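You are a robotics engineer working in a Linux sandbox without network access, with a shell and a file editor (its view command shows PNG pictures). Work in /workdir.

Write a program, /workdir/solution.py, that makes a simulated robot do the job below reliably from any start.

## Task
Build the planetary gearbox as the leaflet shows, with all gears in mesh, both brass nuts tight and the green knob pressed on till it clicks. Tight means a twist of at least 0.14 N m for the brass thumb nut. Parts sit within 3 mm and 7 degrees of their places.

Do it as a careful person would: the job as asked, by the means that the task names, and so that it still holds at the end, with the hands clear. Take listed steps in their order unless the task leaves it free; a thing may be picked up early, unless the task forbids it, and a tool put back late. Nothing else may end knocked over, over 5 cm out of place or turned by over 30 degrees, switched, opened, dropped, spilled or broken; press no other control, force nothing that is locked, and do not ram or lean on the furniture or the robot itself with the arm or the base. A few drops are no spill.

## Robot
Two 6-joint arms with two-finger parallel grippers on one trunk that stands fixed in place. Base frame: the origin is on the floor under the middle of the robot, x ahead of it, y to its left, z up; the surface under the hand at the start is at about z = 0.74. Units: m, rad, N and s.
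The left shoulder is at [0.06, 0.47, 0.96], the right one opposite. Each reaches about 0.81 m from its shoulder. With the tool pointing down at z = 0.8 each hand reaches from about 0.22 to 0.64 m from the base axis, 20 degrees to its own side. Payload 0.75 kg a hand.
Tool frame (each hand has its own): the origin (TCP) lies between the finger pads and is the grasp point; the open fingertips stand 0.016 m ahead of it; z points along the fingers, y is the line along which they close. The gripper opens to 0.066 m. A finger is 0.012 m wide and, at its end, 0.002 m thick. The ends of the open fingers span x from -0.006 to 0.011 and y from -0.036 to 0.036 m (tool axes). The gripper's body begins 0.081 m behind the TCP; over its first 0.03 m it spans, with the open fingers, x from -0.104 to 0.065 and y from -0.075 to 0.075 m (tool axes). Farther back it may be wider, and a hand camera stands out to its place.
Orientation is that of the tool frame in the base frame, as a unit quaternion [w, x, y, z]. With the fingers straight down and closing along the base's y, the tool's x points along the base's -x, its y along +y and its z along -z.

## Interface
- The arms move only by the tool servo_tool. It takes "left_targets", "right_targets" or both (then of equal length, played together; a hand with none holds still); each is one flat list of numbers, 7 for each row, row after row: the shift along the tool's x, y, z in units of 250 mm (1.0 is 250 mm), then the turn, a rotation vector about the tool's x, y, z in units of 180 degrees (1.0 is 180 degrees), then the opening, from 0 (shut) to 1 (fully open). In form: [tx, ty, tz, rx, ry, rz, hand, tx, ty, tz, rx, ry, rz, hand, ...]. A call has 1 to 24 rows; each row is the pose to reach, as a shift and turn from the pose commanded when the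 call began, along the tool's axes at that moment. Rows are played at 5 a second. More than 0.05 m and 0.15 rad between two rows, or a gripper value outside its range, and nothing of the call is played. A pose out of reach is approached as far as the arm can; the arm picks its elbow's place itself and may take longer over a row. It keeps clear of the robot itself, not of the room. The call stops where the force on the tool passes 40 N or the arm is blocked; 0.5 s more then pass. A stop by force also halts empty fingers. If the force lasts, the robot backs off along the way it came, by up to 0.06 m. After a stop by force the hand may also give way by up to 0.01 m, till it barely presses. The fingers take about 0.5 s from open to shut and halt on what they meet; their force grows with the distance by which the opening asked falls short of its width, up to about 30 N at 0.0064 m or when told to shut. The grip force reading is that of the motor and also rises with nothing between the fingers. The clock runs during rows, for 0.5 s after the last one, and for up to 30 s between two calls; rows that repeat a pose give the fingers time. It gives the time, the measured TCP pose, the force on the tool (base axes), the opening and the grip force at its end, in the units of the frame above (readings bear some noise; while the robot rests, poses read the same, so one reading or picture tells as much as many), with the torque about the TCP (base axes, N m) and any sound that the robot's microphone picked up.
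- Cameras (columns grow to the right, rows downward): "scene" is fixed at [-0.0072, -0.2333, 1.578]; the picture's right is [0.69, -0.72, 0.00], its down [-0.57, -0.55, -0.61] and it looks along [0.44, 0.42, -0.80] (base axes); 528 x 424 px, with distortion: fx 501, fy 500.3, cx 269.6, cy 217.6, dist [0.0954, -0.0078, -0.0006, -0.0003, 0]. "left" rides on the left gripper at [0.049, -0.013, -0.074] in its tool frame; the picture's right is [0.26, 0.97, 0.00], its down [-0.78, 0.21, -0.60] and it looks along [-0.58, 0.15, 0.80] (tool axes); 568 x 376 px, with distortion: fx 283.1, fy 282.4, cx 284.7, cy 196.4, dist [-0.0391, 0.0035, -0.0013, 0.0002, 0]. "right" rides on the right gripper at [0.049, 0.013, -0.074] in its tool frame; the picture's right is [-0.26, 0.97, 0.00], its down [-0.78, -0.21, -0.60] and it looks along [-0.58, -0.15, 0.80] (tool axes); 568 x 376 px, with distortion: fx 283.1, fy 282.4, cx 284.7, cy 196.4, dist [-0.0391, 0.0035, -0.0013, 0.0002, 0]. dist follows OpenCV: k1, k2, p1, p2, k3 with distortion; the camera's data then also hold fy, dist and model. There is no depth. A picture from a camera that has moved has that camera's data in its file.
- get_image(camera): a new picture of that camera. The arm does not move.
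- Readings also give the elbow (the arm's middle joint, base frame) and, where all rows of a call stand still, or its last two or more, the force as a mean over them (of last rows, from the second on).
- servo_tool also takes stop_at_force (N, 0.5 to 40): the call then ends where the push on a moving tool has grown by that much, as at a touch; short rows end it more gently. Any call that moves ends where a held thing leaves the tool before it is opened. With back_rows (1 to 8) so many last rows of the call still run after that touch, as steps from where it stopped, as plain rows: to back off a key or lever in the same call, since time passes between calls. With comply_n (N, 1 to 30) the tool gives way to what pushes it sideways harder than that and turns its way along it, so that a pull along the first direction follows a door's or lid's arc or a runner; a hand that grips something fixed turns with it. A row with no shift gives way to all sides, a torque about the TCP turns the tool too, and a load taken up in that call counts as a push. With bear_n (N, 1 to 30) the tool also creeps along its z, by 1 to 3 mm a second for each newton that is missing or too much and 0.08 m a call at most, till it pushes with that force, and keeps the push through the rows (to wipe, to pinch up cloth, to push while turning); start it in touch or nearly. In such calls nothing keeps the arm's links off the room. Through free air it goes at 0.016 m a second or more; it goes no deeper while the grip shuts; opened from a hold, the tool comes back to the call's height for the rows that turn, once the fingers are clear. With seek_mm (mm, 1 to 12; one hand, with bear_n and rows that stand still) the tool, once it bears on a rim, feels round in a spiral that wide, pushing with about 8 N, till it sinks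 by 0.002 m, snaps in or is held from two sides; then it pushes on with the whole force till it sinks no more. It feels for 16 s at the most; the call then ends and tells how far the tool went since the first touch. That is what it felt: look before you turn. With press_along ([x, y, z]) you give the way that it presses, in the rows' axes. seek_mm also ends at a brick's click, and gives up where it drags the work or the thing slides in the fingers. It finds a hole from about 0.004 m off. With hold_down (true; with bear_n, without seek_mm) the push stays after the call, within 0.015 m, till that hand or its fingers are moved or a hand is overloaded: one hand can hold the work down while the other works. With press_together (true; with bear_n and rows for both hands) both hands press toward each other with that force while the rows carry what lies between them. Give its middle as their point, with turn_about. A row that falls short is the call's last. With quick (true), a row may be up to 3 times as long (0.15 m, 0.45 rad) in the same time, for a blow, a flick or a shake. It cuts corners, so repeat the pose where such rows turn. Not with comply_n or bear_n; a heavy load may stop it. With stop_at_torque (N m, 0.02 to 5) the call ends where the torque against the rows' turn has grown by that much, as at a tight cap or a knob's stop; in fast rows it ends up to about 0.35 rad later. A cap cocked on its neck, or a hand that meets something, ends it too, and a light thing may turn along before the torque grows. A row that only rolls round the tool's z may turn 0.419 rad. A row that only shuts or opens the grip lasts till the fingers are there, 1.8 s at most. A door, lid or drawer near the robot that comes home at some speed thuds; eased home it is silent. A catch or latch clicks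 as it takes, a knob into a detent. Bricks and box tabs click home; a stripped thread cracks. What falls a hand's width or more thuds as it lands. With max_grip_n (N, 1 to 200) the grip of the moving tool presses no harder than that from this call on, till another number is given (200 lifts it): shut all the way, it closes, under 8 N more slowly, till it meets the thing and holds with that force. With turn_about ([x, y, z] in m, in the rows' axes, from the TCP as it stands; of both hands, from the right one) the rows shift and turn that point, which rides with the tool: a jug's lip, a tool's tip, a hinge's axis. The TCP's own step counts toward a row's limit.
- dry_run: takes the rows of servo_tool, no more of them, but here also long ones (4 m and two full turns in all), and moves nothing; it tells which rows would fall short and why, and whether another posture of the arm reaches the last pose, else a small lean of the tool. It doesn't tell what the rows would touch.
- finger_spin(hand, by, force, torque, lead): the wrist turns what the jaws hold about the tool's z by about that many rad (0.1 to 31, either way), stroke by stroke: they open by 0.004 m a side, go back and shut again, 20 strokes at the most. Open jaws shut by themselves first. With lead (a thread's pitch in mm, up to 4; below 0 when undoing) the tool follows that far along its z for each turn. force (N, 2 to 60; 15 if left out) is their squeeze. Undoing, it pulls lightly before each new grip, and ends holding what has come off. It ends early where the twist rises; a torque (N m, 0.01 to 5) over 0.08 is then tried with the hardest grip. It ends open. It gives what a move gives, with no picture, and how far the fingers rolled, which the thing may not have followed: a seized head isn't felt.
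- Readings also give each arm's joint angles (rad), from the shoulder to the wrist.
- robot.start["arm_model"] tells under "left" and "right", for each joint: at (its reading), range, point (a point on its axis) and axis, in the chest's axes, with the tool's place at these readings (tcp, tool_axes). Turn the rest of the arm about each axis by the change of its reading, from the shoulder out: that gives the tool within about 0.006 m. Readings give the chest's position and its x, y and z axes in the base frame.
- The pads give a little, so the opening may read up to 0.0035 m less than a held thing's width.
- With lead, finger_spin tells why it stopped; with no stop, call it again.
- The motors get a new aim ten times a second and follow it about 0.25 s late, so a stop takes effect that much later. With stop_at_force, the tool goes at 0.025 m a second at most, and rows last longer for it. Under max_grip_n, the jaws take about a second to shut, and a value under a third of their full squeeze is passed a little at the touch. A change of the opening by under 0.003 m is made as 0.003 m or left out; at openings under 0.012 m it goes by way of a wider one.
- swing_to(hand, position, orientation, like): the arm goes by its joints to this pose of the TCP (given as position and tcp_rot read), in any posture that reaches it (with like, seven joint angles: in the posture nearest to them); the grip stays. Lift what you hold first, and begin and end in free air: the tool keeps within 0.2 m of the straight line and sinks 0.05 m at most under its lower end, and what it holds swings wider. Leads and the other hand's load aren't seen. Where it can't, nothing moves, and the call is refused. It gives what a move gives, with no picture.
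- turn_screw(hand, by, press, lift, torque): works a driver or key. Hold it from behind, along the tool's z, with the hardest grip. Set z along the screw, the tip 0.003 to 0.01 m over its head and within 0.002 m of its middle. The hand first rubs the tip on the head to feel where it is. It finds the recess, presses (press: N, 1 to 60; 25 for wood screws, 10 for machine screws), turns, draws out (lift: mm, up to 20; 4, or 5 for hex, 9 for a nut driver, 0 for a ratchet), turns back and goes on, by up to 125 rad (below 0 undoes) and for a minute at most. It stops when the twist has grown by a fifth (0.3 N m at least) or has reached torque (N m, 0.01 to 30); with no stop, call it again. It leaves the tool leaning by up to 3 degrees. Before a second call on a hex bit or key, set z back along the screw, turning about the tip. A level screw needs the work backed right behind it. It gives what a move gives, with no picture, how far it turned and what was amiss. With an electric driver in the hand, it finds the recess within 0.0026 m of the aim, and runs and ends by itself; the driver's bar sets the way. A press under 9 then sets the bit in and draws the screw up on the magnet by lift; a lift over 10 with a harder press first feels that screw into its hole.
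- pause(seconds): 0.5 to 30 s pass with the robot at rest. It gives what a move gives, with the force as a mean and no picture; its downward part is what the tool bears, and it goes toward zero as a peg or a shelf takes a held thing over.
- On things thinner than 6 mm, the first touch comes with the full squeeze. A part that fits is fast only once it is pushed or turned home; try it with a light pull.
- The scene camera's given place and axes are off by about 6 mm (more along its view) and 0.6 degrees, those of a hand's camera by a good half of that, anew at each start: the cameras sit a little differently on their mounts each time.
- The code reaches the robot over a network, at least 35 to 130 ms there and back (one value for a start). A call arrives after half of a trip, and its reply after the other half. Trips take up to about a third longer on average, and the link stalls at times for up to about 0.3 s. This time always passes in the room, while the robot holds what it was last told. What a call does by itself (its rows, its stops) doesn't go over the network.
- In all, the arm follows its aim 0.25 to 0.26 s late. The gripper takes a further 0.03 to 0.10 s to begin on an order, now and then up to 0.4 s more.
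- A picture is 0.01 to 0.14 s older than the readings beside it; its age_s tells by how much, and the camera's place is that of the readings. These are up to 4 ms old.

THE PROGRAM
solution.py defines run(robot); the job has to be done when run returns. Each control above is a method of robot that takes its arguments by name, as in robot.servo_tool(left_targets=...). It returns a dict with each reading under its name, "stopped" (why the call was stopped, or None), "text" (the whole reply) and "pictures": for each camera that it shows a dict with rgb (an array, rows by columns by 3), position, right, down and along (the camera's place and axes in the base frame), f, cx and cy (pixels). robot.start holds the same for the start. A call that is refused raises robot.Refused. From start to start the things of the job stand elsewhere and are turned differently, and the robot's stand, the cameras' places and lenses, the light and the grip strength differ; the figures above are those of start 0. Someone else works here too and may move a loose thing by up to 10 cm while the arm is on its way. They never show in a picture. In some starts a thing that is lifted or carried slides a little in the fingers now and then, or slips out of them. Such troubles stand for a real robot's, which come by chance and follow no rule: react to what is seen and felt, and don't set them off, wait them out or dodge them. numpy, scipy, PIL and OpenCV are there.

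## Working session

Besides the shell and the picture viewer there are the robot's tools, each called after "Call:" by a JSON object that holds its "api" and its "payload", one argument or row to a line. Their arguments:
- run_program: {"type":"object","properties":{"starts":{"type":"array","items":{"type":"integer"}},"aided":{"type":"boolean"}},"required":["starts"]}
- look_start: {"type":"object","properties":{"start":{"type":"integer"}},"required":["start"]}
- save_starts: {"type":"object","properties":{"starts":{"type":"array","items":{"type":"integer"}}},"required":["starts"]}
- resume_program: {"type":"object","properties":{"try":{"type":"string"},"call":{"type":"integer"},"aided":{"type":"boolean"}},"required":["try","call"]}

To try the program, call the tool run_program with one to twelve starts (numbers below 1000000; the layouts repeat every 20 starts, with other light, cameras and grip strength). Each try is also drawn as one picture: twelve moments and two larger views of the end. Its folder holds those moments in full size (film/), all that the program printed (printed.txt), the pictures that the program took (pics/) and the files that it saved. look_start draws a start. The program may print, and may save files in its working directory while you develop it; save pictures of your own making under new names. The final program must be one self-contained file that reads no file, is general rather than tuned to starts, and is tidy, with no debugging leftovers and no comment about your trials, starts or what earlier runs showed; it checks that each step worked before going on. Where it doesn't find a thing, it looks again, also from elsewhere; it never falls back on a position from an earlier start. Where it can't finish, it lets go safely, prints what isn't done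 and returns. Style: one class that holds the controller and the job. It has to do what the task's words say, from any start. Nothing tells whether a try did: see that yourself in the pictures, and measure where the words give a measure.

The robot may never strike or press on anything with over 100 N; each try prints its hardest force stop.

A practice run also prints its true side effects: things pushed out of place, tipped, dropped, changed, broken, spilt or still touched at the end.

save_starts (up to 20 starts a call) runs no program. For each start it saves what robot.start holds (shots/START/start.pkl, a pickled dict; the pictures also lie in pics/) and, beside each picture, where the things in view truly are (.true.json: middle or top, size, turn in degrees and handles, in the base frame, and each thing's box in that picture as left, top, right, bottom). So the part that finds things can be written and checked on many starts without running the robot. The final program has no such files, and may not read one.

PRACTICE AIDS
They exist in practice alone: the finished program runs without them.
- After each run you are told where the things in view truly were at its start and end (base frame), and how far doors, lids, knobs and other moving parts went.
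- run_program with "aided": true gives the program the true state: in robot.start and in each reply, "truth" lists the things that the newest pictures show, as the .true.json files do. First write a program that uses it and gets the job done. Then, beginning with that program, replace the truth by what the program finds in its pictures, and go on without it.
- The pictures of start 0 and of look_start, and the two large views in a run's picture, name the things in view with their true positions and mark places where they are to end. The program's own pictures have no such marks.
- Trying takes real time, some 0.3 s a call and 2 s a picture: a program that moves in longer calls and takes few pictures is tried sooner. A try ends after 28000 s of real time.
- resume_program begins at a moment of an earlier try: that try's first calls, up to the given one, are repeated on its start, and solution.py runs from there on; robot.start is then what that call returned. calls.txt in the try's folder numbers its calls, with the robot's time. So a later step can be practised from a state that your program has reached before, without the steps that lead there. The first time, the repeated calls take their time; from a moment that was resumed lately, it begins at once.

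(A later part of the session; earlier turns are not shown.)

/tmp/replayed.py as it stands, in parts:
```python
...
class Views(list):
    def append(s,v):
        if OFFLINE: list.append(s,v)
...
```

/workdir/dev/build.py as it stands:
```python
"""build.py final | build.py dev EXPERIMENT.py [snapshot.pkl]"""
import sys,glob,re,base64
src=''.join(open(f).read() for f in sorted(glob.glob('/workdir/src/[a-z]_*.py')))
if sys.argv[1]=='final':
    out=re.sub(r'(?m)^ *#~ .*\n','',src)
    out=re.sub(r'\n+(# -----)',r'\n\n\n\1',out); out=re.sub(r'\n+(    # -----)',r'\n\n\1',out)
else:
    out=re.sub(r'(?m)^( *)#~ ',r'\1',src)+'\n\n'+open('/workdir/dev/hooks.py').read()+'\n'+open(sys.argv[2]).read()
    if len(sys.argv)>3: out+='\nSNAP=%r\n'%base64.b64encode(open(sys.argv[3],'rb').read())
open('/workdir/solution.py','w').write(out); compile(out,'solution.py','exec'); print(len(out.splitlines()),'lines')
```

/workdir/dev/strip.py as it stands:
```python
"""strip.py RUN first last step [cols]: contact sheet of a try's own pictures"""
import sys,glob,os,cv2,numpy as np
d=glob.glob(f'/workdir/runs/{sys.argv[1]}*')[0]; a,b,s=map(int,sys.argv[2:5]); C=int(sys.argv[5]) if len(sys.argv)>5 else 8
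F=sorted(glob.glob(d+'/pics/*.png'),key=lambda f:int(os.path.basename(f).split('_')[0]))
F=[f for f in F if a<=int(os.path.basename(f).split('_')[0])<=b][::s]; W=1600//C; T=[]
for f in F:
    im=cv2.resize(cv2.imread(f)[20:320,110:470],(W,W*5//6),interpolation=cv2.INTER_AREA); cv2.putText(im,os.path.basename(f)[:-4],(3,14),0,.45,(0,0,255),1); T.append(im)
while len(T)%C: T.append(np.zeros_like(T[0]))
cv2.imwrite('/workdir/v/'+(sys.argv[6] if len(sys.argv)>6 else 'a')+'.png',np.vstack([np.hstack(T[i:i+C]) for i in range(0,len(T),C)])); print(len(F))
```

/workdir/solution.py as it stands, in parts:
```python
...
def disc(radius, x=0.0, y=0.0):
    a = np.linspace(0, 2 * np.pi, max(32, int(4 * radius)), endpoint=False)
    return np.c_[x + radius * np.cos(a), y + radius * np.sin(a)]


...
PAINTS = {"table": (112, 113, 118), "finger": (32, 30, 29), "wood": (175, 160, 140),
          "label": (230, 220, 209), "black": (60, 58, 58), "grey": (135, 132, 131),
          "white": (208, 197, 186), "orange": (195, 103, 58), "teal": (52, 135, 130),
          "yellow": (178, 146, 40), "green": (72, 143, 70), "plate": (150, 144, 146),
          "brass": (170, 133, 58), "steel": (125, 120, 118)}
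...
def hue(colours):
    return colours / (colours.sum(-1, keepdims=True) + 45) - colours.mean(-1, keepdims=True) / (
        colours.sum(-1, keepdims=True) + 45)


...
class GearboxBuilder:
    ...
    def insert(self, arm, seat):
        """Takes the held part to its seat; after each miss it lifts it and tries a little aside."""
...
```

View /workdir/v/a.png

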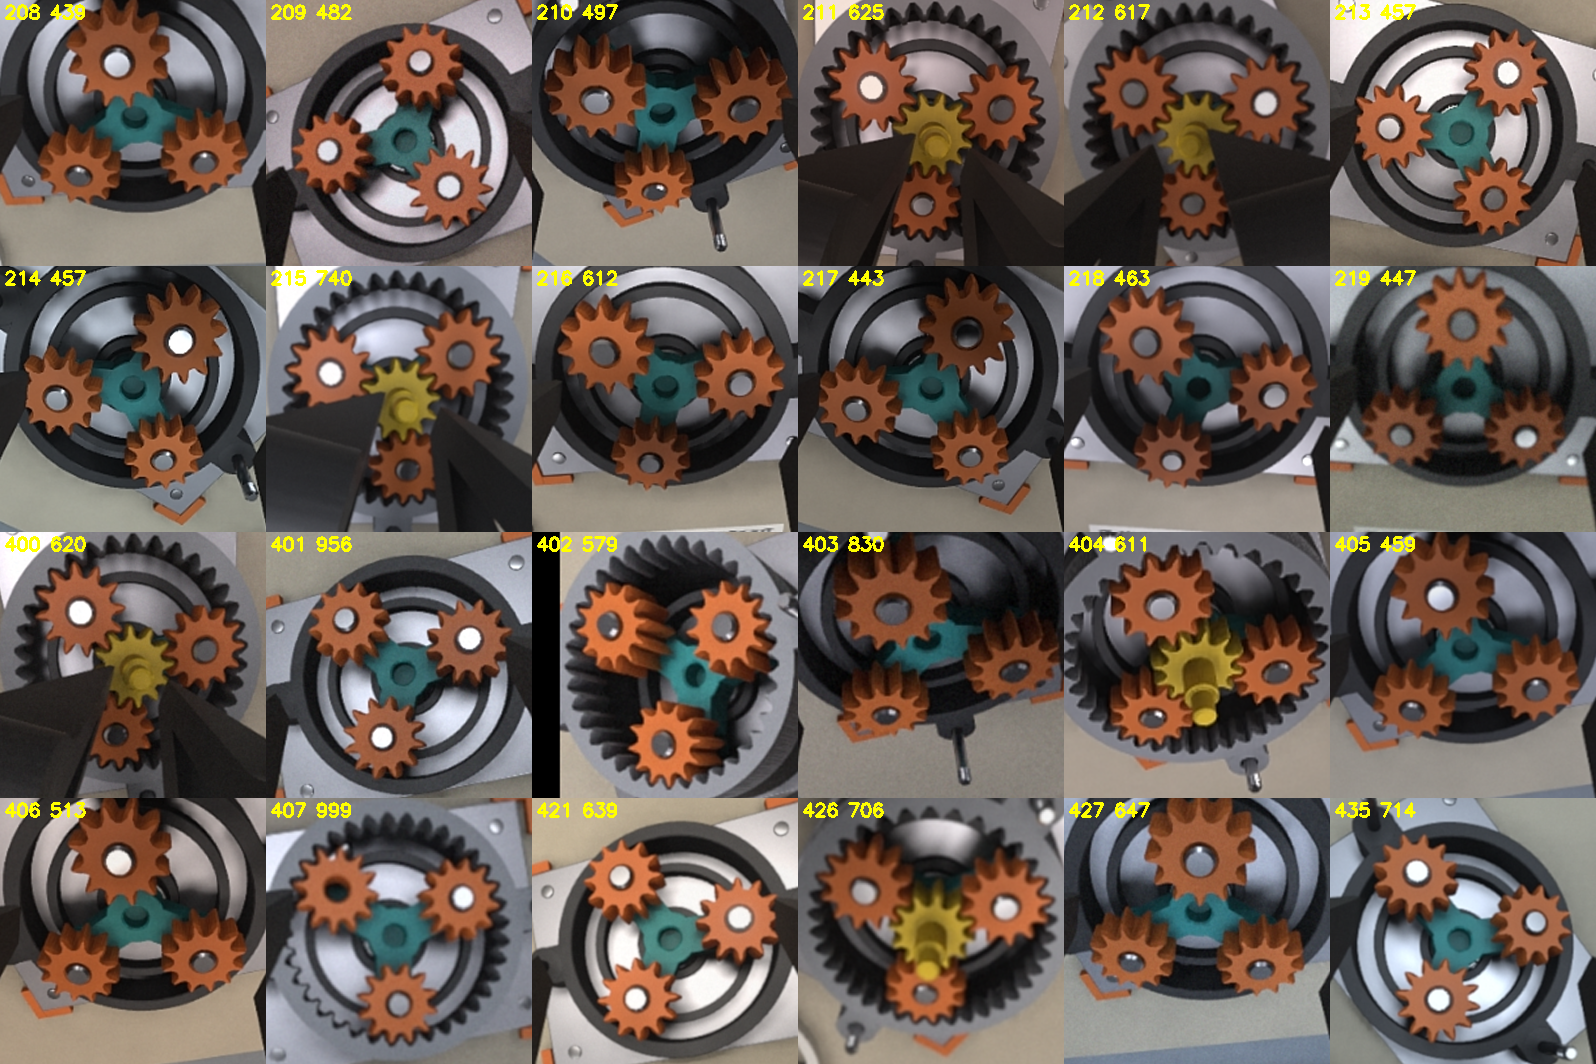

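View /workdir/v/b.png

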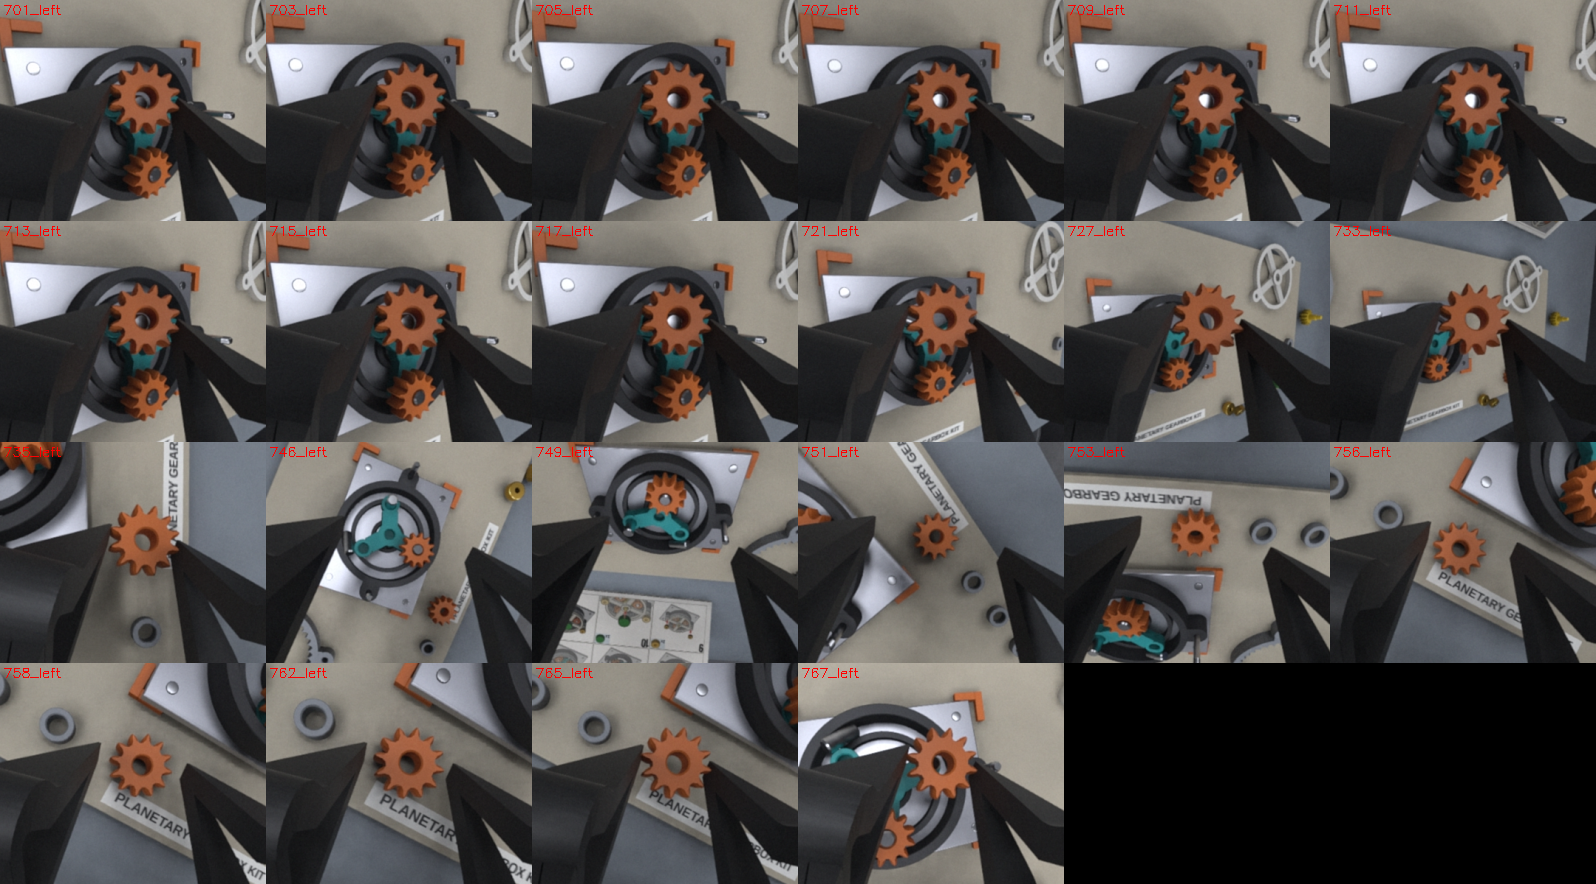

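```bash
cd /workdir && python dev/strip.py 054_start407 540 614 1 7 a; sed -n '538,616p' runs/054_start407/calls.txt | grep -v get_image | tr '\n' ';'; sed -n 1261,1348p solution.py; sed -n 976,996p solution.py; sed -n 800,976p solution.py
```

```text
35
539 926.2 s servo_tool;541 928.4 s servo_tool;543 930.6 s servo_tool;545 932.9 s servo_tool;547 935.1 s servo_tool;549 937.4 s servo_tool;551 939.6 s servo_tool;553 941.8 s servo_tool;554 942.6 s swing_to;556 944.8 s servo_tool;558 947.0 s servo_tool;560 949.1 s servo_tool;562 951.3 s servo_tool;564 953.5 s servo_tool;566 955.7 s servo_tool;568 957.9 s servo_tool;570 960.1 s servo_tool;572 962.0 s servo_tool;574 964.0 s servo_tool;576 965.9 s servo_tool;578 968.1 s servo_tool;580 970.3 s servo_tool;582 972.4 s servo_tool;584 974.7 s servo_tool;586 976.9 s servo_tool;588 979.1 s servo_tool;590 981.3 s servo_tool;592 983.5 s servo_tool;594 985.7 s servo_tool;596 988.0 s servo_tool;598 990.1 s servo_tool;600 991.9 s servo_tool;601 992.7 s swing_to;603 994.9 s servo_tool;605 997.1 s servo_tool;607 999.3 s servo_tool;609 1001.5 s servo_tool;611 1003.7 s servo_tool;613 1005.9 s servo_tool;615 1008.1 s servo_tool;    def send(self, arm, aims, orders, **options):
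        """Plays joint aims and openings as rows of the servo tool; tells why it stopped, if it did."""
        rows, last = [], forward(arm.aim)
        for aim, order in zip(aims, orders):
            rows += [(tool, order) for tool in straight(last, forward(aim), 47, 0.128)]
            last = rows[-1][0]
        while rows:
            chunk, rows, origin = rows[:24], rows[24:], forward(arm.aim)
            flat = np.ravel([np.r_[gap(origin, tool) / np.repeat([250, np.pi], 3), order / WIDE]
                             for tool, order in chunk])
            reply = self.note(self.robot.servo_tool(**{arm.name + "_targets": flat.tolist()}, **options))
            arm.aim, arm.order, arm.parked = backward(chunk[-1][0]), chunk[-1][1], False
            stopped = reply["stopped"] or "out of reach" * ("out of reach" in reply["text"])
            if stopped:
                arm.aim = arm.q.copy()
                if "force" in stopped or "reach" in stopped:
                    self.regain(arm)
            if arm.held and arm.opening < 0.5 * arm.held.width:
                part = self.detach(arm)
                self.forget(part)
                raise RuntimeError(f"the {part.kind} slipped out of the fingers")
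            if stopped:
                return stopped
        return None

    def finish(self, arm, aims, q, opening=None, **options):
        """Plays joint aims, then rocks the last one within the shoulder's slack at the angles q.

        The robot takes over the wrist's aim only after a step of some size; the rocking is that step.
        """
        rock = np.sign((slack(q) + arm.bias)[:, 1].mean() - (aims[-1] - q)[1]) * np.array([0, 0.015, 0, 0, 0, 0])
        aims = [*aims, aims[-1] + rock] + [aims[-1]] * 3
        return self.send(arm, aims, [arm.order if opening is None else opening] * len(aims), **options)

    def drive(self, arm, path, opening=None, free=True, **options):
        """Follows a path of joint readings, leading each joint by the slack that its friction takes.

        A move through free air teaches the slack.
        """
        aims, q, lead = [], arm.q, arm.aim - arm.q
        for target in path:
            low, high = slack(target) + arm.bias
            before = lead
            lead = np.clip(np.clip(lead, low, high) + (target - q) * (high - low) / 0.0016, low, high)
            if np.abs(lead - before).max() > 0.02 and np.abs(target - q).max() > 0.006:
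                aims.append(q + lead)
            aims.append(target + lead)
            q = target
        stopped = self.finish(arm, aims, q, opening, **options)
        if free and not stopped and np.abs(q - arm.q).max() > 0.08:
            self.regain(arm)
            return "astray"
        if free and not stopped:
            short = np.clip(q - arm.q, -0.02, 0.02)
            common = 0.5 * np.where(np.abs(short) > 0.008, short, 0)
            arm.bias += 0.35 * short * [lead <= low, lead >= high] + common
            narrow = np.maximum(0.001 - np.diff(slack(q) + arm.bias, axis=0), 0)
            arm.bias += narrow * [[-0.5], [0.5]]
        return stopped

    def glide(self, arm, target, stride=12.0, opening=None, **options):
        """Moves the hand straight to a pose."""
        return self.drive(arm, self.joints(arm, straight(self.hand(arm), target, stride)), opening, **options)

    def hover(self, arm, target, stride=6.0):
        """Comes down to a pose, and rests the aims of the waist and the elbow amid their slack."""
        above = backed(target, 8)
        path = np.r_[straight(self.hand(arm), above), [above], straight(above, target, stride)]
        self.drive(arm, self.joints(arm, path))
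        arm.drag += 0.5 * np.clip(arm.force - arm.drag, -2, 2)
        arm.fine = np.where(FINE_JOINTS, arm.aim, arm.q + (slack(arm.q) + arm.bias).mean(0))

    def pressure(self, arm):
        """How hard the hand presses down: the force beyond the joints' drag on a free way down."""
        return arm.force - arm.drag

    def nudge(self, arm, move, spin=0.0, point=np.zeros(3)):
        """After hover, moves a point of the hand a little, by the wrist and the sinking shoulder alone."""
        hand = self.hand(arm)
        slopes = adjoint(pose(hand[:3, :3].T, point)) @ jacobian(arm.q + arm.zeros)
        slopes = slopes[[0, 1, 5, 2]][:, FINE_JOINTS]
        aside, free = np.r_[move[:2], spin], self.pressure(arm) < 2
        sink = max(0.0, np.linalg.solve(slopes, np.r_[aside, move[2]])[0] if free else move[2] / slopes[3, 0])
        change = np.r_[0, sink, 0, np.linalg.solve(slopes[:3, 1:], aside - slopes[:3, 0] * sink * free)]
        change *= min(1.0, 0.08 / (np.abs(change).max() + 1e-9))
        start, arm.fine, count = arm.fine, arm.fine + change, int(abs(move[2]) / 2.6) + 1
        return self.finish(arm, [start + change * (k + 1) / count for k in range(count)], arm.q + change)


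# Where each kind can be gripped: the hand's turns about the part's axis (degrees), the point
# between the fingers, the width there, and where the tips may be from that point (aside, beyond, cost).
DEEP = ((0, 2.5, 0), (0, 0, 0.4))
SITES = {
    "bearing": [([0], (0, 0, 6.5), 26, ((0, 1.5, 0), (0, 0.6, 0.4), (3, 2, 0.3), (-3, 2, 0.3)))],
    "carrier": [([0], (18, 0, 12), 16, DEEP)],
    "axle": [([0], (0, 0, 17), 10, DEEP), ([0], (0, 0, 14), 10, ((0, 0, 0.6),))],
    "planet": [([0], (0, 0, 8), 34.4, DEEP)],
    "ring": [(range(25, 160, 10), (0, 48.7, 7), 10.8, DEEP)],
    "sun": [([0, 10, 20], (0, 0, 30), 12, DEEP), ([0], (0, 0, 15), 34.4, ((0, 2, 1.2),))],
    "cover": [(range(0, 180, 15), (0, 0, 11), 26.2, ((0, 3.5, 0), (0, 1.5, 0.3), (0, 0.5, 0.8))),
              (range(25, 160, 10), (0, 50.5, 5), 7, ((0, 1, 1.5),))],
    "nut": [([0], (0, 0, 8.5), 20.5, DEEP), ([0], (0, 0, 7), 20.5, ((0, 0, 0.6),))],
    "knob": [([0], (0, 0, 7.5), 31.2, DEEP)],
}
# The tilts, besides upright, in which a kind can be laid down for a new grip.
LYING = {"axle": [90], "nut": [90], "knob": [90], "sun": [29]}
STEEPEST = np.cos(63 * DEG)


    ratio, bare = np.log(colours + 8), np.zeros(depth.shape, bool)
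    for name in ("table", "wood"):
        region = ~grown((paint != list(PAINTS).index(name)) | (light < 0.9) | (x < NEAR_EDGE) | (x > LEAFLET), 1)
        if region.sum() > 200:
            ratio[region] -= np.median(ratio[region], 0)
            bare |= region
    view.hues, view.open = hue(colours), ~grown(owner == -2, 2) & (x < LEAFLET + 8)
    view.brackets = grown(paint == list(PAINTS).index("orange"), 2)
    view.bare = bare & view.open & ~grown(np.linalg.norm(view.hues, axis=2) > 0.14, 3)
    ratio[~view.bare] = 0
    ratio -= (cv2.medianBlur(np.clip(128 + 200 * ratio, 0, 255).astype(np.uint8), 41) - 128.0) / 200
    tint = np.linalg.norm(ratio - ratio.mean(2, keepdims=True), axis=2)
    bright = ratio.mean(2)
    view.odd = {"odd": np.clip((np.abs(bright) + 2 * tint - 0.07) / 0.22, 0, 1),
                "gleam": np.clip((np.maximum(bright, -0.15 * bright) + 2 * tint - 0.07) / 0.22, 0, 1)}


def likeness(view, paint, others):
    """How much each pixel looks like an unknown part of this paint, and which pixels can tell."""
    taken = np.zeros(view.bare.shape, bool)
    wanted = None if paint in view.odd else hue(np.array(PAINTS[paint], float))
    for body in others:
        if wanted is None or np.linalg.norm(hue(COLOURS[body.shape.paints.max()]) - wanted) < 0.1:
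            points = carry(inv(view.pose) @ body.pose, body.shape.cloud)
            uv = project(view, points)
            u, v = (uv[inside(view, uv, 1) & (points[:, 2] > 15)] / 2 + 0.5).astype(int).T
            taken[v, u] = True
    free = ~grown(taken, 2)
    if wanted is None:
        return view.odd[paint] * free, view.bare
    along = view.hues @ unit(wanted)
    across = np.linalg.norm(view.hues - along[..., None] * unit(wanted), axis=2)
    vivid = np.clip(along / np.linalg.norm(wanted) / 0.3 - 1.3, 0, 1)
    pure = np.clip(4 - 10 * across / np.maximum(along, 0.01), 0, 1)
    return vivid * pure * free * ~view.brackets, view.open


def clues(kind, views, others, ground):
    """The likeliest places for a part of this kind: (rank, x, y, number of the cue)."""
    floor = np.minimum(widened(ground, 0 if kind == "axle" else 6).take(ground_cell(PLAN)), 0)
    found = []
    for number, (paint, height, inner, outer) in enumerate(CUES[kind]):
        points, total = np.dstack([PLAN, floor + height]), 0
        for view in views:
            like, valid = likeness(view, paint, others)
            local = carry(inv(view.pose), points).astype(np.float32)
            uv = project(view, local)
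            weight = inside(view, uv) * (local[..., 2] > 15) * np.minimum(250 / np.linalg.norm(local, axis=2), 1.3) ** 4
            total = total + sample(np.dstack([like * valid, valid]).astype(np.float32), uv / 2) * weight[..., None]
        line = 1.5 * np.arange(-int(outer / 1.5) - 7, int(outer / 1.5) + 8)
        r = np.hypot(*np.meshgrid(line, line))
        means = []
        for mask in ((r >= inner) & (r <= outer), (r > outer + 3) & (r < outer + 9)):
            sums = cv2.filter2D(total, -1, mask / mask.sum())
            means.append(sums[..., 0] / (sums[..., 1] + 0.15))
        cue = (means[0] - (0.2 if paint in PAINTS else 0.7) * means[1]).astype(np.float32)
        peaks = (cue >= widened(cue, int(min(outer, 20) / 1.5) + 3)) & (cue > 0.08)
        strength = cue[peaks] * np.where(PLAN[peaks, 0] > LEAFLET - 50, 0.5, 1)  # the leaflet's glare misleads
        found += [(rank, x, y, number) for rank, (x, y) in enumerate(PLAN[peaks][np.argsort(-strength)])]
    return sorted(found)


def attitudes(kind, cue):
    """The turns in which a part may lie, in two groups, the usual ones first."""
    period = PERIODS[kind]
    spins = np.arange(0, period - 0.01, (7.5 if kind == "ring" else 15) * DEG) if period else [0]

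    def tipped(tilts, count, spins):
        return [turn(z=a) @ turn(y=t * DEG) @ turn(z=s - a) for t in tilts for s in spins
                for a in np.arange(count if t % 180 else 1) * 2 * np.pi / count]

    if kind == "axle":
        lying = [turn(z=a) @ turn(y=-90 * DEG) for a in np.arange(0, 180, 22.5) * DEG]
        return lying if cue else [np.eye(4)], []
    if kind in ("ring", "cover"):
        return tipped([0], 1, spins), tipped([180] * (kind == "cover"), 1, spins) + tipped([18], 4, spins[::2])
    if kind == "carrier":
        return tipped([0], 1, spins), tipped([25], 6, spins[::2]) + tipped([180], 1, spins)
    odd = {"sun": [30, 65, 90, 117], "nut": [28, 55, 90, 140], "knob": [28, 55, 90, 150]}.get(kind, [28, 55, 90])
    return tipped([0] if kind in TWO_FACED + ("sun",) else [0, 180], 1, spins), tipped(odd, 8, spins[:1])


def hold_on(shape, where, height):
    """How far a shape at this pose floats above the terrain."""
    return float(clearance(where, shape.cloud, height))


def judge(sets):
    """How well the pictures bear a fit out: the share of its edges that they show, less for few edges."""
    counts = np.array([len(e.uv) for e in sets])
    return float(np.dot([agreement(e) for e in sets], counts) / (counts.sum() + 15))


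def shape_at(shapes, kind, where):
    return shapes["streak" if kind == "axle" and abs(where[2, 2]) < 0.4 else kind]


def least_score(kind, where):
    """The score from which a close look takes a part to be there; plain grey shapes are the easiest to imagine."""
    return {"bearing": 0.4, "axle": 0.23 if abs(where[2, 2]) < 0.4 else 0.35}.get(kind, 0.24)


def trial(kind, shapes, where, views, scene, sigma, reaches):
    """Fits a part to the pictures, beginning at a pose; returns its score and pose."""
    body = Record(kind=kind, shape=shape_at(shapes, kind, where), pose=where)
    sets = fit(views, [body], scene + [body], [body], np.diag(sigma) ** 2, reaches, 110)[2]
    return judge(sets), body.pose


def find_ears(kind, shapes, where, views, scene):
    """Turns a ring or a cover by whole teeth or spokes till its ears lie where the pictures show them."""
    def support(where):
        body, total = Record(shape=shapes[kind], pose=where), 0.0
        for view in views:
            edges = expected_edges(view, body, scene + [body], 400)
            if len(edges.uv) >= 6:
                edges = find_edges(edges, 3)
                near = (edges.weight * np.exp(-0.3 * edges.found ** 2)).max(1)
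                total += (near - 0.15)[np.abs(edges.points[:, 1]) > 55].sum()
        return total

    return max(where @ about(2, np.arange(0, 180, 10 if kind == "ring" else 90) * DEG), key=support)


def centred(shape, where, views, scene):
    """Shifts a broad part to where the pictures show the most of its edges."""
    body, line = Record(shape=shape, pose=where), np.arange(-12, 12.1, 1.5)
    offsets = np.stack(np.meshgrid(line, line, [0]), -1).reshape(-1, 3)
    sets = [expected_edges(view, body, scene + [body], 200) for view in views]
    answers = [sweep([edges], offsets, 1.3) * len(edges.uv) for edges in sets if len(edges.uv) >= 16]
    return shift(*offsets[np.sum(answers, 0).argmax()]) @ where if answers else where


def best_pose(kind, shapes, clue, views, scene, height):
    """Tries a part's attitudes at a clue; returns the best fit's score and pose."""
    _, x, y, cue = clue
    shape, over, under, sunk = shapes[kind], widened(height, 2), narrowed(height, 2), narrowed(height, 5)
    spot = np.array([x, y, height.take(ground_cell(np.array([x, y]))) + 8])
    probes = spot + np.c_[disc(min(shape.hi[0], 45)), np.zeros(len(disc(min(shape.hi[0], 45))))]
    merit = [(inside(v, pixels_of(v, probes)) & np.isinf(finger_depth(v, unit(probes - v.pose[:3, 3])))).mean()
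             * min(1.0, 230 / np.linalg.norm(spot - v.pose[:3, 3])) ** 1.5 for v in views]
    views = [views[k] for k in np.argsort(merit)[::-1][:4] if merit[k] > 0.15]
    scene = [body for body in scene if body.kind == "board" or np.linalg.norm(body.pose[:2, 3] - spot[:2]) < 140]
    trials = []

    def attempt(where, views, reaches, turning):
        sigma = [4, 4, 3, turning, turning, 0.25 if PERIODS[kind] else 0]
        if kind == "axle":
            sigma = [4, 4, 0.5, 0.02, 0.02, 0] if cue == 0 else [0.5, 4, 4, 0.3, 0.02, 0]
        score, where = trial(kind, shapes, where, views, scene, sigma, reaches)
        afloat = max(0.0, hold_on(shape, where, over) - 1.5, -hold_on(shape, where, under) - 1.5)
        return score / (1 + (afloat / 5) ** 2) * (1 + 0.04 * where[2, 2]), where

    def attempts(where):
        high, low = (-hold_on(shape, where, floor) for floor in (height, sunk))
        return [attempt(lifted(where, z), views[:2], (8, 4), 0.03 if abs(where[2, 2]) > 0.99 else 0.25)
                for z in [high] + [low] * (high - low > 7)]

    if kind in ("ring", "cover"):
        x, y = centred(shape, shift(x, y, -hold_on(shape, shift(x, y), sunk)), views, scene)[:2, 3]
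    for group in attitudes(kind, cue):
        for attitude in group:
            trials += attempts(shift(x, y) @ attitude @ shift(z=-shape.middle[2] * (0.75 if kind == "sun" else 1)))
        if kind == "axle" and cue and group:  # the clue to a lying one is vague lengthwise
            where = max(trials, key=lambda found: found[0])[1]
            trials += attempts(where @ shift(z=-8)) + attempts(where @ shift(z=8))
        trials.sort(key=lambda found: -found[0])
        best = max((attempt(where, views, (4, 2.5), 0.1) for _, where in trials[:3]), key=lambda found: found[0])
        if kind in ("ring", "cover"):
            best = attempt(find_ears(kind, shapes, best[1], views, scene), views, (4, 2.5), 0.1)
        if best[0] > 0.6:
            break
    return best


# ---------------------------------------------------------------- grips
```

View /workdir/v/a.png

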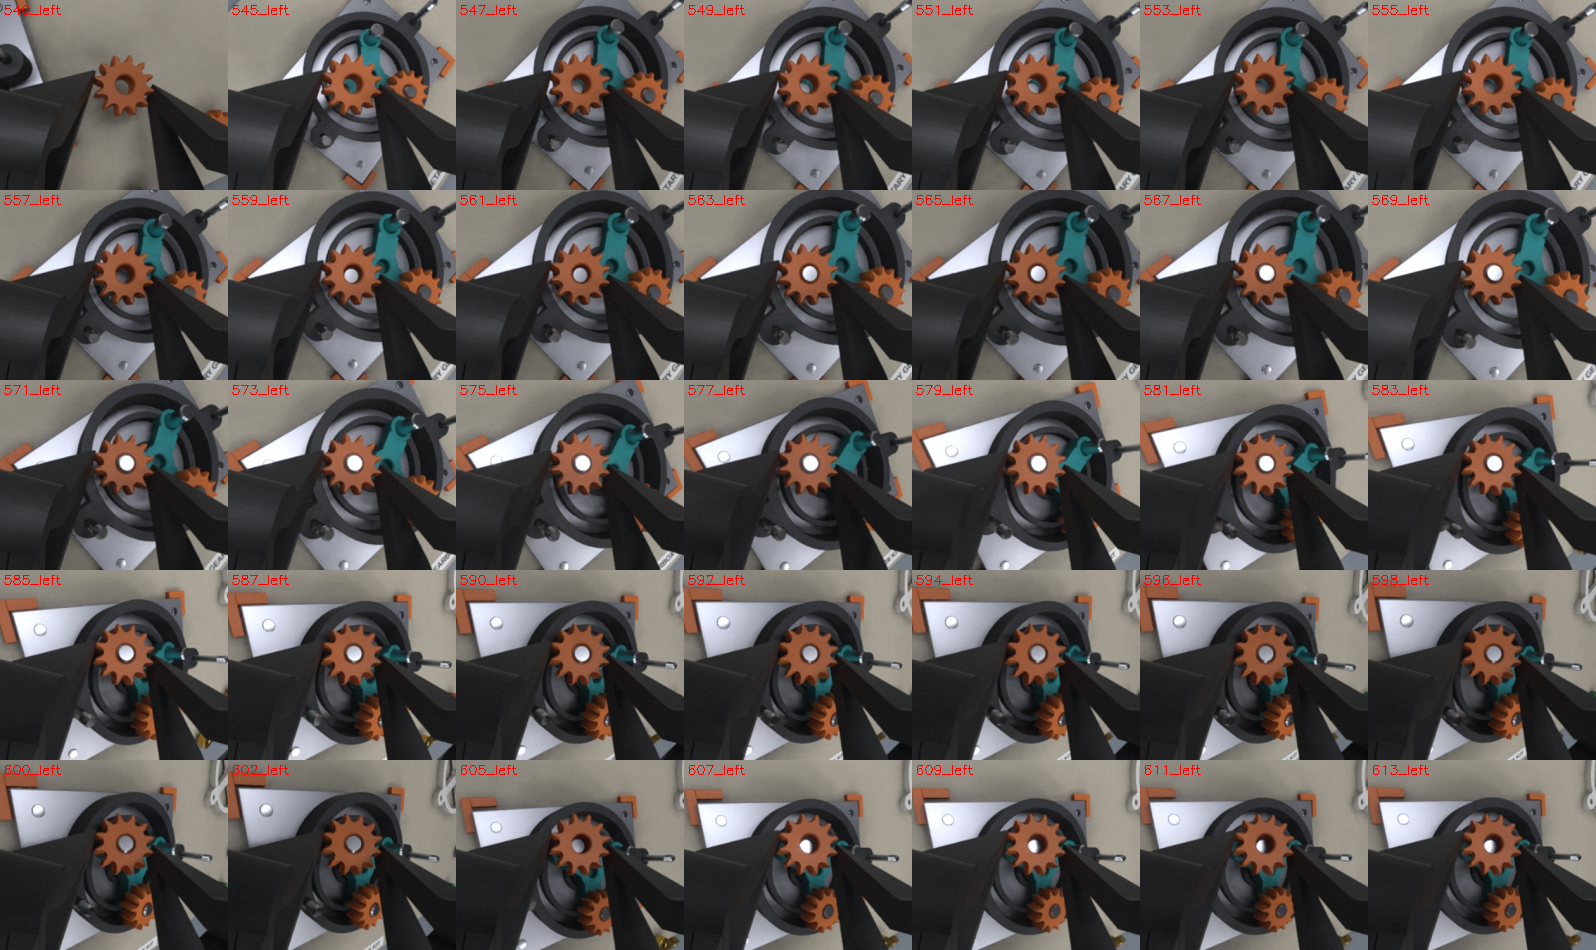

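```bash
cd /workdir; sed -n '271,281p;310,319p;369,373p;87,91p;1201,1249p' solution.py; cp solution.py /tmp/keep.py; python dev/build.py final; cmp solution.py /tmp/final_050.py && echo "sources match"; cp /tmp/final_050.py solution.py; grep -n "def lower\|def insert\|def check_teeth" src/*.py
cat > /tmp/chroma.py <<'E'
import sys,glob,os,cv2,numpy as np
sys.path.insert(0,'/tmp'); import final_050 as S
from multiprocessing import Pool
def one(d):
    F=sorted(glob.glob(d+'/pics/*_left.png')+glob.glob(d+'/pics/*_right.png'),key=lambda f:int(os.path.basename(f).split('_')[0])); out=[]
    for f in F[len(F)//5:len(F)*3//4]:
        im=cv2.imread(f); h=cv2.cvtColor(im,cv2.COLOR_BGR2HSV)
        m=((h[...,0]>3)&(h[...,0]<15)&(h[...,1]>120)&(h[...,2]>60)).astype(np.uint8)
        cs,hi=cv2.findContours(m,cv2.RETR_CCOMP,cv2.CHAIN_APPROX_NONE)
        if hi is None: continue
        holes=[(cv2.contourArea(c),c.reshape(-1,2).mean(0)) for c,k in zip(cs,hi[0]) if k[3]>=0 and cv2.contourArea(c)>40 and cv2.contourArea(c)/(np.pi*cv2.minEnclosingCircle(c)[1]**2)>.5 and 4<cv2.contourArea(cs[k[3]])/cv2.contourArea(c)<25]
        if len(holes)==3:
            P=np.array([p for a,p in holes]); D=np.linalg.norm(P-np.roll(P,1,0),axis=1); r=np.sqrt(np.mean([a for a,p in holes])/np.pi)
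            if D.max()/D.min()<1.6 and D.mean()/r<13 and 70<=h[...,0][tuple(P.mean(0)[::-1].astype(int))]<105:
                row=[]
                for a,p in holes:
                    uv=(p+S.disc(0.4*np.sqrt(a/np.pi))).round().astype(int); c=im[uv[:,1],uv[:,0],::-1].astype(float)
                    row.append(np.linalg.norm(np.median(S.hue(c),0)))
                out.append((int(os.path.basename(f).split('_')[0]),round(max(row),2)))
    return d[-3:],len(out),sorted(out,key=lambda o:-o[1])[:3]
for r in Pool(2).map(one,[d for b in ('050','051','054') for d in sorted(glob.glob(f'/workdir/runs/{b}_*'))]): print(r)
print([np.linalg.norm(S.hue(np.array(S.PAINTS[k],float))).round(2) for k in ('orange','teal','steel','wood')])
E
python /tmp/chroma.py; python dev/strip.py 054_start407 916 930 1 4 a
```

```text
def disc(radius, x=0.0, y=0.0):
    a = np.linspace(0, 2 * np.pi, max(32, int(4 * radius)), endpoint=False)
    return np.c_[x + radius * np.cos(a), y + radius * np.sin(a)]


def make_view(picture):
    image = picture["rgb"].astype(np.float32)
    rotation = np.array([picture["right"], picture["down"], picture["along"]], float).T
    return Record(image=cv2.GaussianBlur(image, (0, 0), 0.6), gain=np.ones(3), fingers=[], bare=None,
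                  size=np.array(image.shape[1::-1]), dist=np.array(picture["dist"], float),
                  focal=np.array([picture["f"], picture["fy"]]),
                  centre=np.array([picture["cx"], picture["cy"]]),
                  pose=pose(Rotation.from_matrix(rotation).as_matrix(),
                            1000 * np.array(picture["position"])))


def inside(view, pixels, margin=3):
    return ((pixels > margin) & (pixels < view.size - 1 - margin)).all(-1)


def sample(image, pixels):
    pixels = pixels.astype(np.float32)
    return cv2.remap(image, pixels[..., 0], pixels[..., 1], cv2.INTER_LINEAR,
                     borderMode=cv2.BORDER_REPLICATE)


def hue(colours):
    return colours / (colours.sum(-1, keepdims=True) + 45) - colours.mean(-1, keepdims=True) / (
        colours.sum(-1, keepdims=True) + 45)


    def put(self, part, where, sigma):
        """Gives a part a new pose and forgets its old one."""
        own = slice(part.slot, part.slot + 6)
        self.spread[own], self.spread[:, own], part.pose = 0, 0, where
        part.shape = shape_at(self.shapes, part.kind, where)
        self.loosen(part, sigma)

    def attach(self, arm, part, width):
        """Lets a part ride with the hand that has just shut on it."""
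        part.grip, part.width = inv(self.hand(arm)) @ part.pose, width
        self.rebase(part, -adjoint(part.grip) @ self.hand_slopes(arm))
        part.arm, part.parent, part.shape, arm.held = arm, None, self.shapes[part.kind], part

    def detach(self, arm):
        """Leaves the held part where it is; returns it."""
        part = arm.held
        self.rebase(part, adjoint(part.grip) @ self.hand_slopes(arm))
        part.arm, part.shape, arm.held = None, shape_at(self.shapes, part.kind, part.pose), None
        return part

    def forget(self, part):
        part.last, part.pose, part.parent = carry(part.pose, part.shape.middle), None, None

    def reframe(self, part, likeness):
        """Moves a part's frame to one in which it looks the same."""
        self.rebase(part, (adjoint(likeness) - np.eye(6)) @ self.own_slopes(part))
        part.pose = part.pose @ likeness
        if part.arm:
            part.grip = part.grip @ likeness

    def rebase(self, part, slopes):
        change = np.eye(len(self.spread))
        change[part.slot:part.slot + 6] += slopes
        self.spread = change @ self.spread @ change.T

    def pin(self, part, where, sigma, parent=None):
        """Takes a part to be at a pose, within sigma along its axes; a parent carries that pose."""
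        slopes = self.part_slopes(part)
        if parent:
            slopes = slopes - adjoint(inv(parent.pose) @ part.pose) @ self.part_slopes(parent)
        self.learn(slopes, gap(part.pose, where), sigma)

    def faint(self, part):
        """Tells if a part shows only as a gleam, as a lying axle does."""
        return part.shape is self.shapes["streak"]

    def known(self):
        return [part for part in [self.housing] + self.parts if part.pose is not None]

2389 lines
sources match
src/j_hold.py:184:    def lower(self, arm, aside):
src/j_hold.py:223:    def insert(self, arm, seat):
src/k_job.py:100:    def check_teeth(self):
('208', 3, [(409, np.float64(0.05)), (437, np.float64(0.01)), (439, np.float64(0.01))])
('209', 2, [(480, np.float64(0.01)), (482, np.float64(0.01))])
('210', 2, [(495, np.float64(0.02)), (497, np.float64(0.02))])
('211', 2, [(482, np.float64(0.03)), (480, np.float64(0.02))])
('212', 2, [(508, np.float64(0.01)), (510, np.float64(0.01))])
('213', 2, [(457, np.float64(0.01)), (459, np.float64(0.01))])
('214', 2, [(455, np.float64(0.02)), (457, np.float64(0.02))])
('215', 2, [(591, np.float64(0.02)), (593, np.float64(0.02))])
('216', 7, [(554, np.float64(0.01)), (558, np.float64(0.01)), (588, np.float64(0.01))])
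('217', 2, [(441, np.float64(0.01)), (443, np.float64(0.01))])
('218', 2, [(461, np.float64(0.02)), (463, np.float64(0.01))])
('219', 3, [(439, np.float64(0.01)), (445, np.float64(0.01)), (447, np.float64(0.01))])
('400', 6, [(444, np.float64(0.01)), (446, np.float64(0.01)), (465, np.float64(0.01))])
('401', 2, [(954, np.float64(0.02)), (956, np.float64(0.02))])
('402', 5, [(453, np.float64(0.02)), (481, np.float64(0.02)), (484, np.float64(0.01))])
('403', 1, [(830, np.float64(0.02))])
('404', 2, [(477, np.float64(0.01)), (480, np.float64(0.01))])
('405', 8, [(426, np.float64(0.03)), (428, np.float64(0.03)), (430, np.float64(0.03))])
('406', 2, [(510, np.float64(0.02)), (513, np.float64(0.02))])
('407', 2, [(925, np.float64(0.08)), (999, np.float64(0.07))])
('421', 9, [(615, np.float64(0.02)), (583, np.float64(0.01)), (585, np.float64(0.01))])
('426', 2, [(522, np.float64(0.01)), (525, np.float64(0.0))])
('427', 1, [(647, np.float64(0.04))])
('435', 1, [(714, np.float64(0.03))])
[np.float64(0.25), np.float64(0.18), np.float64(0.01), np.float64(0.05)]
6
```

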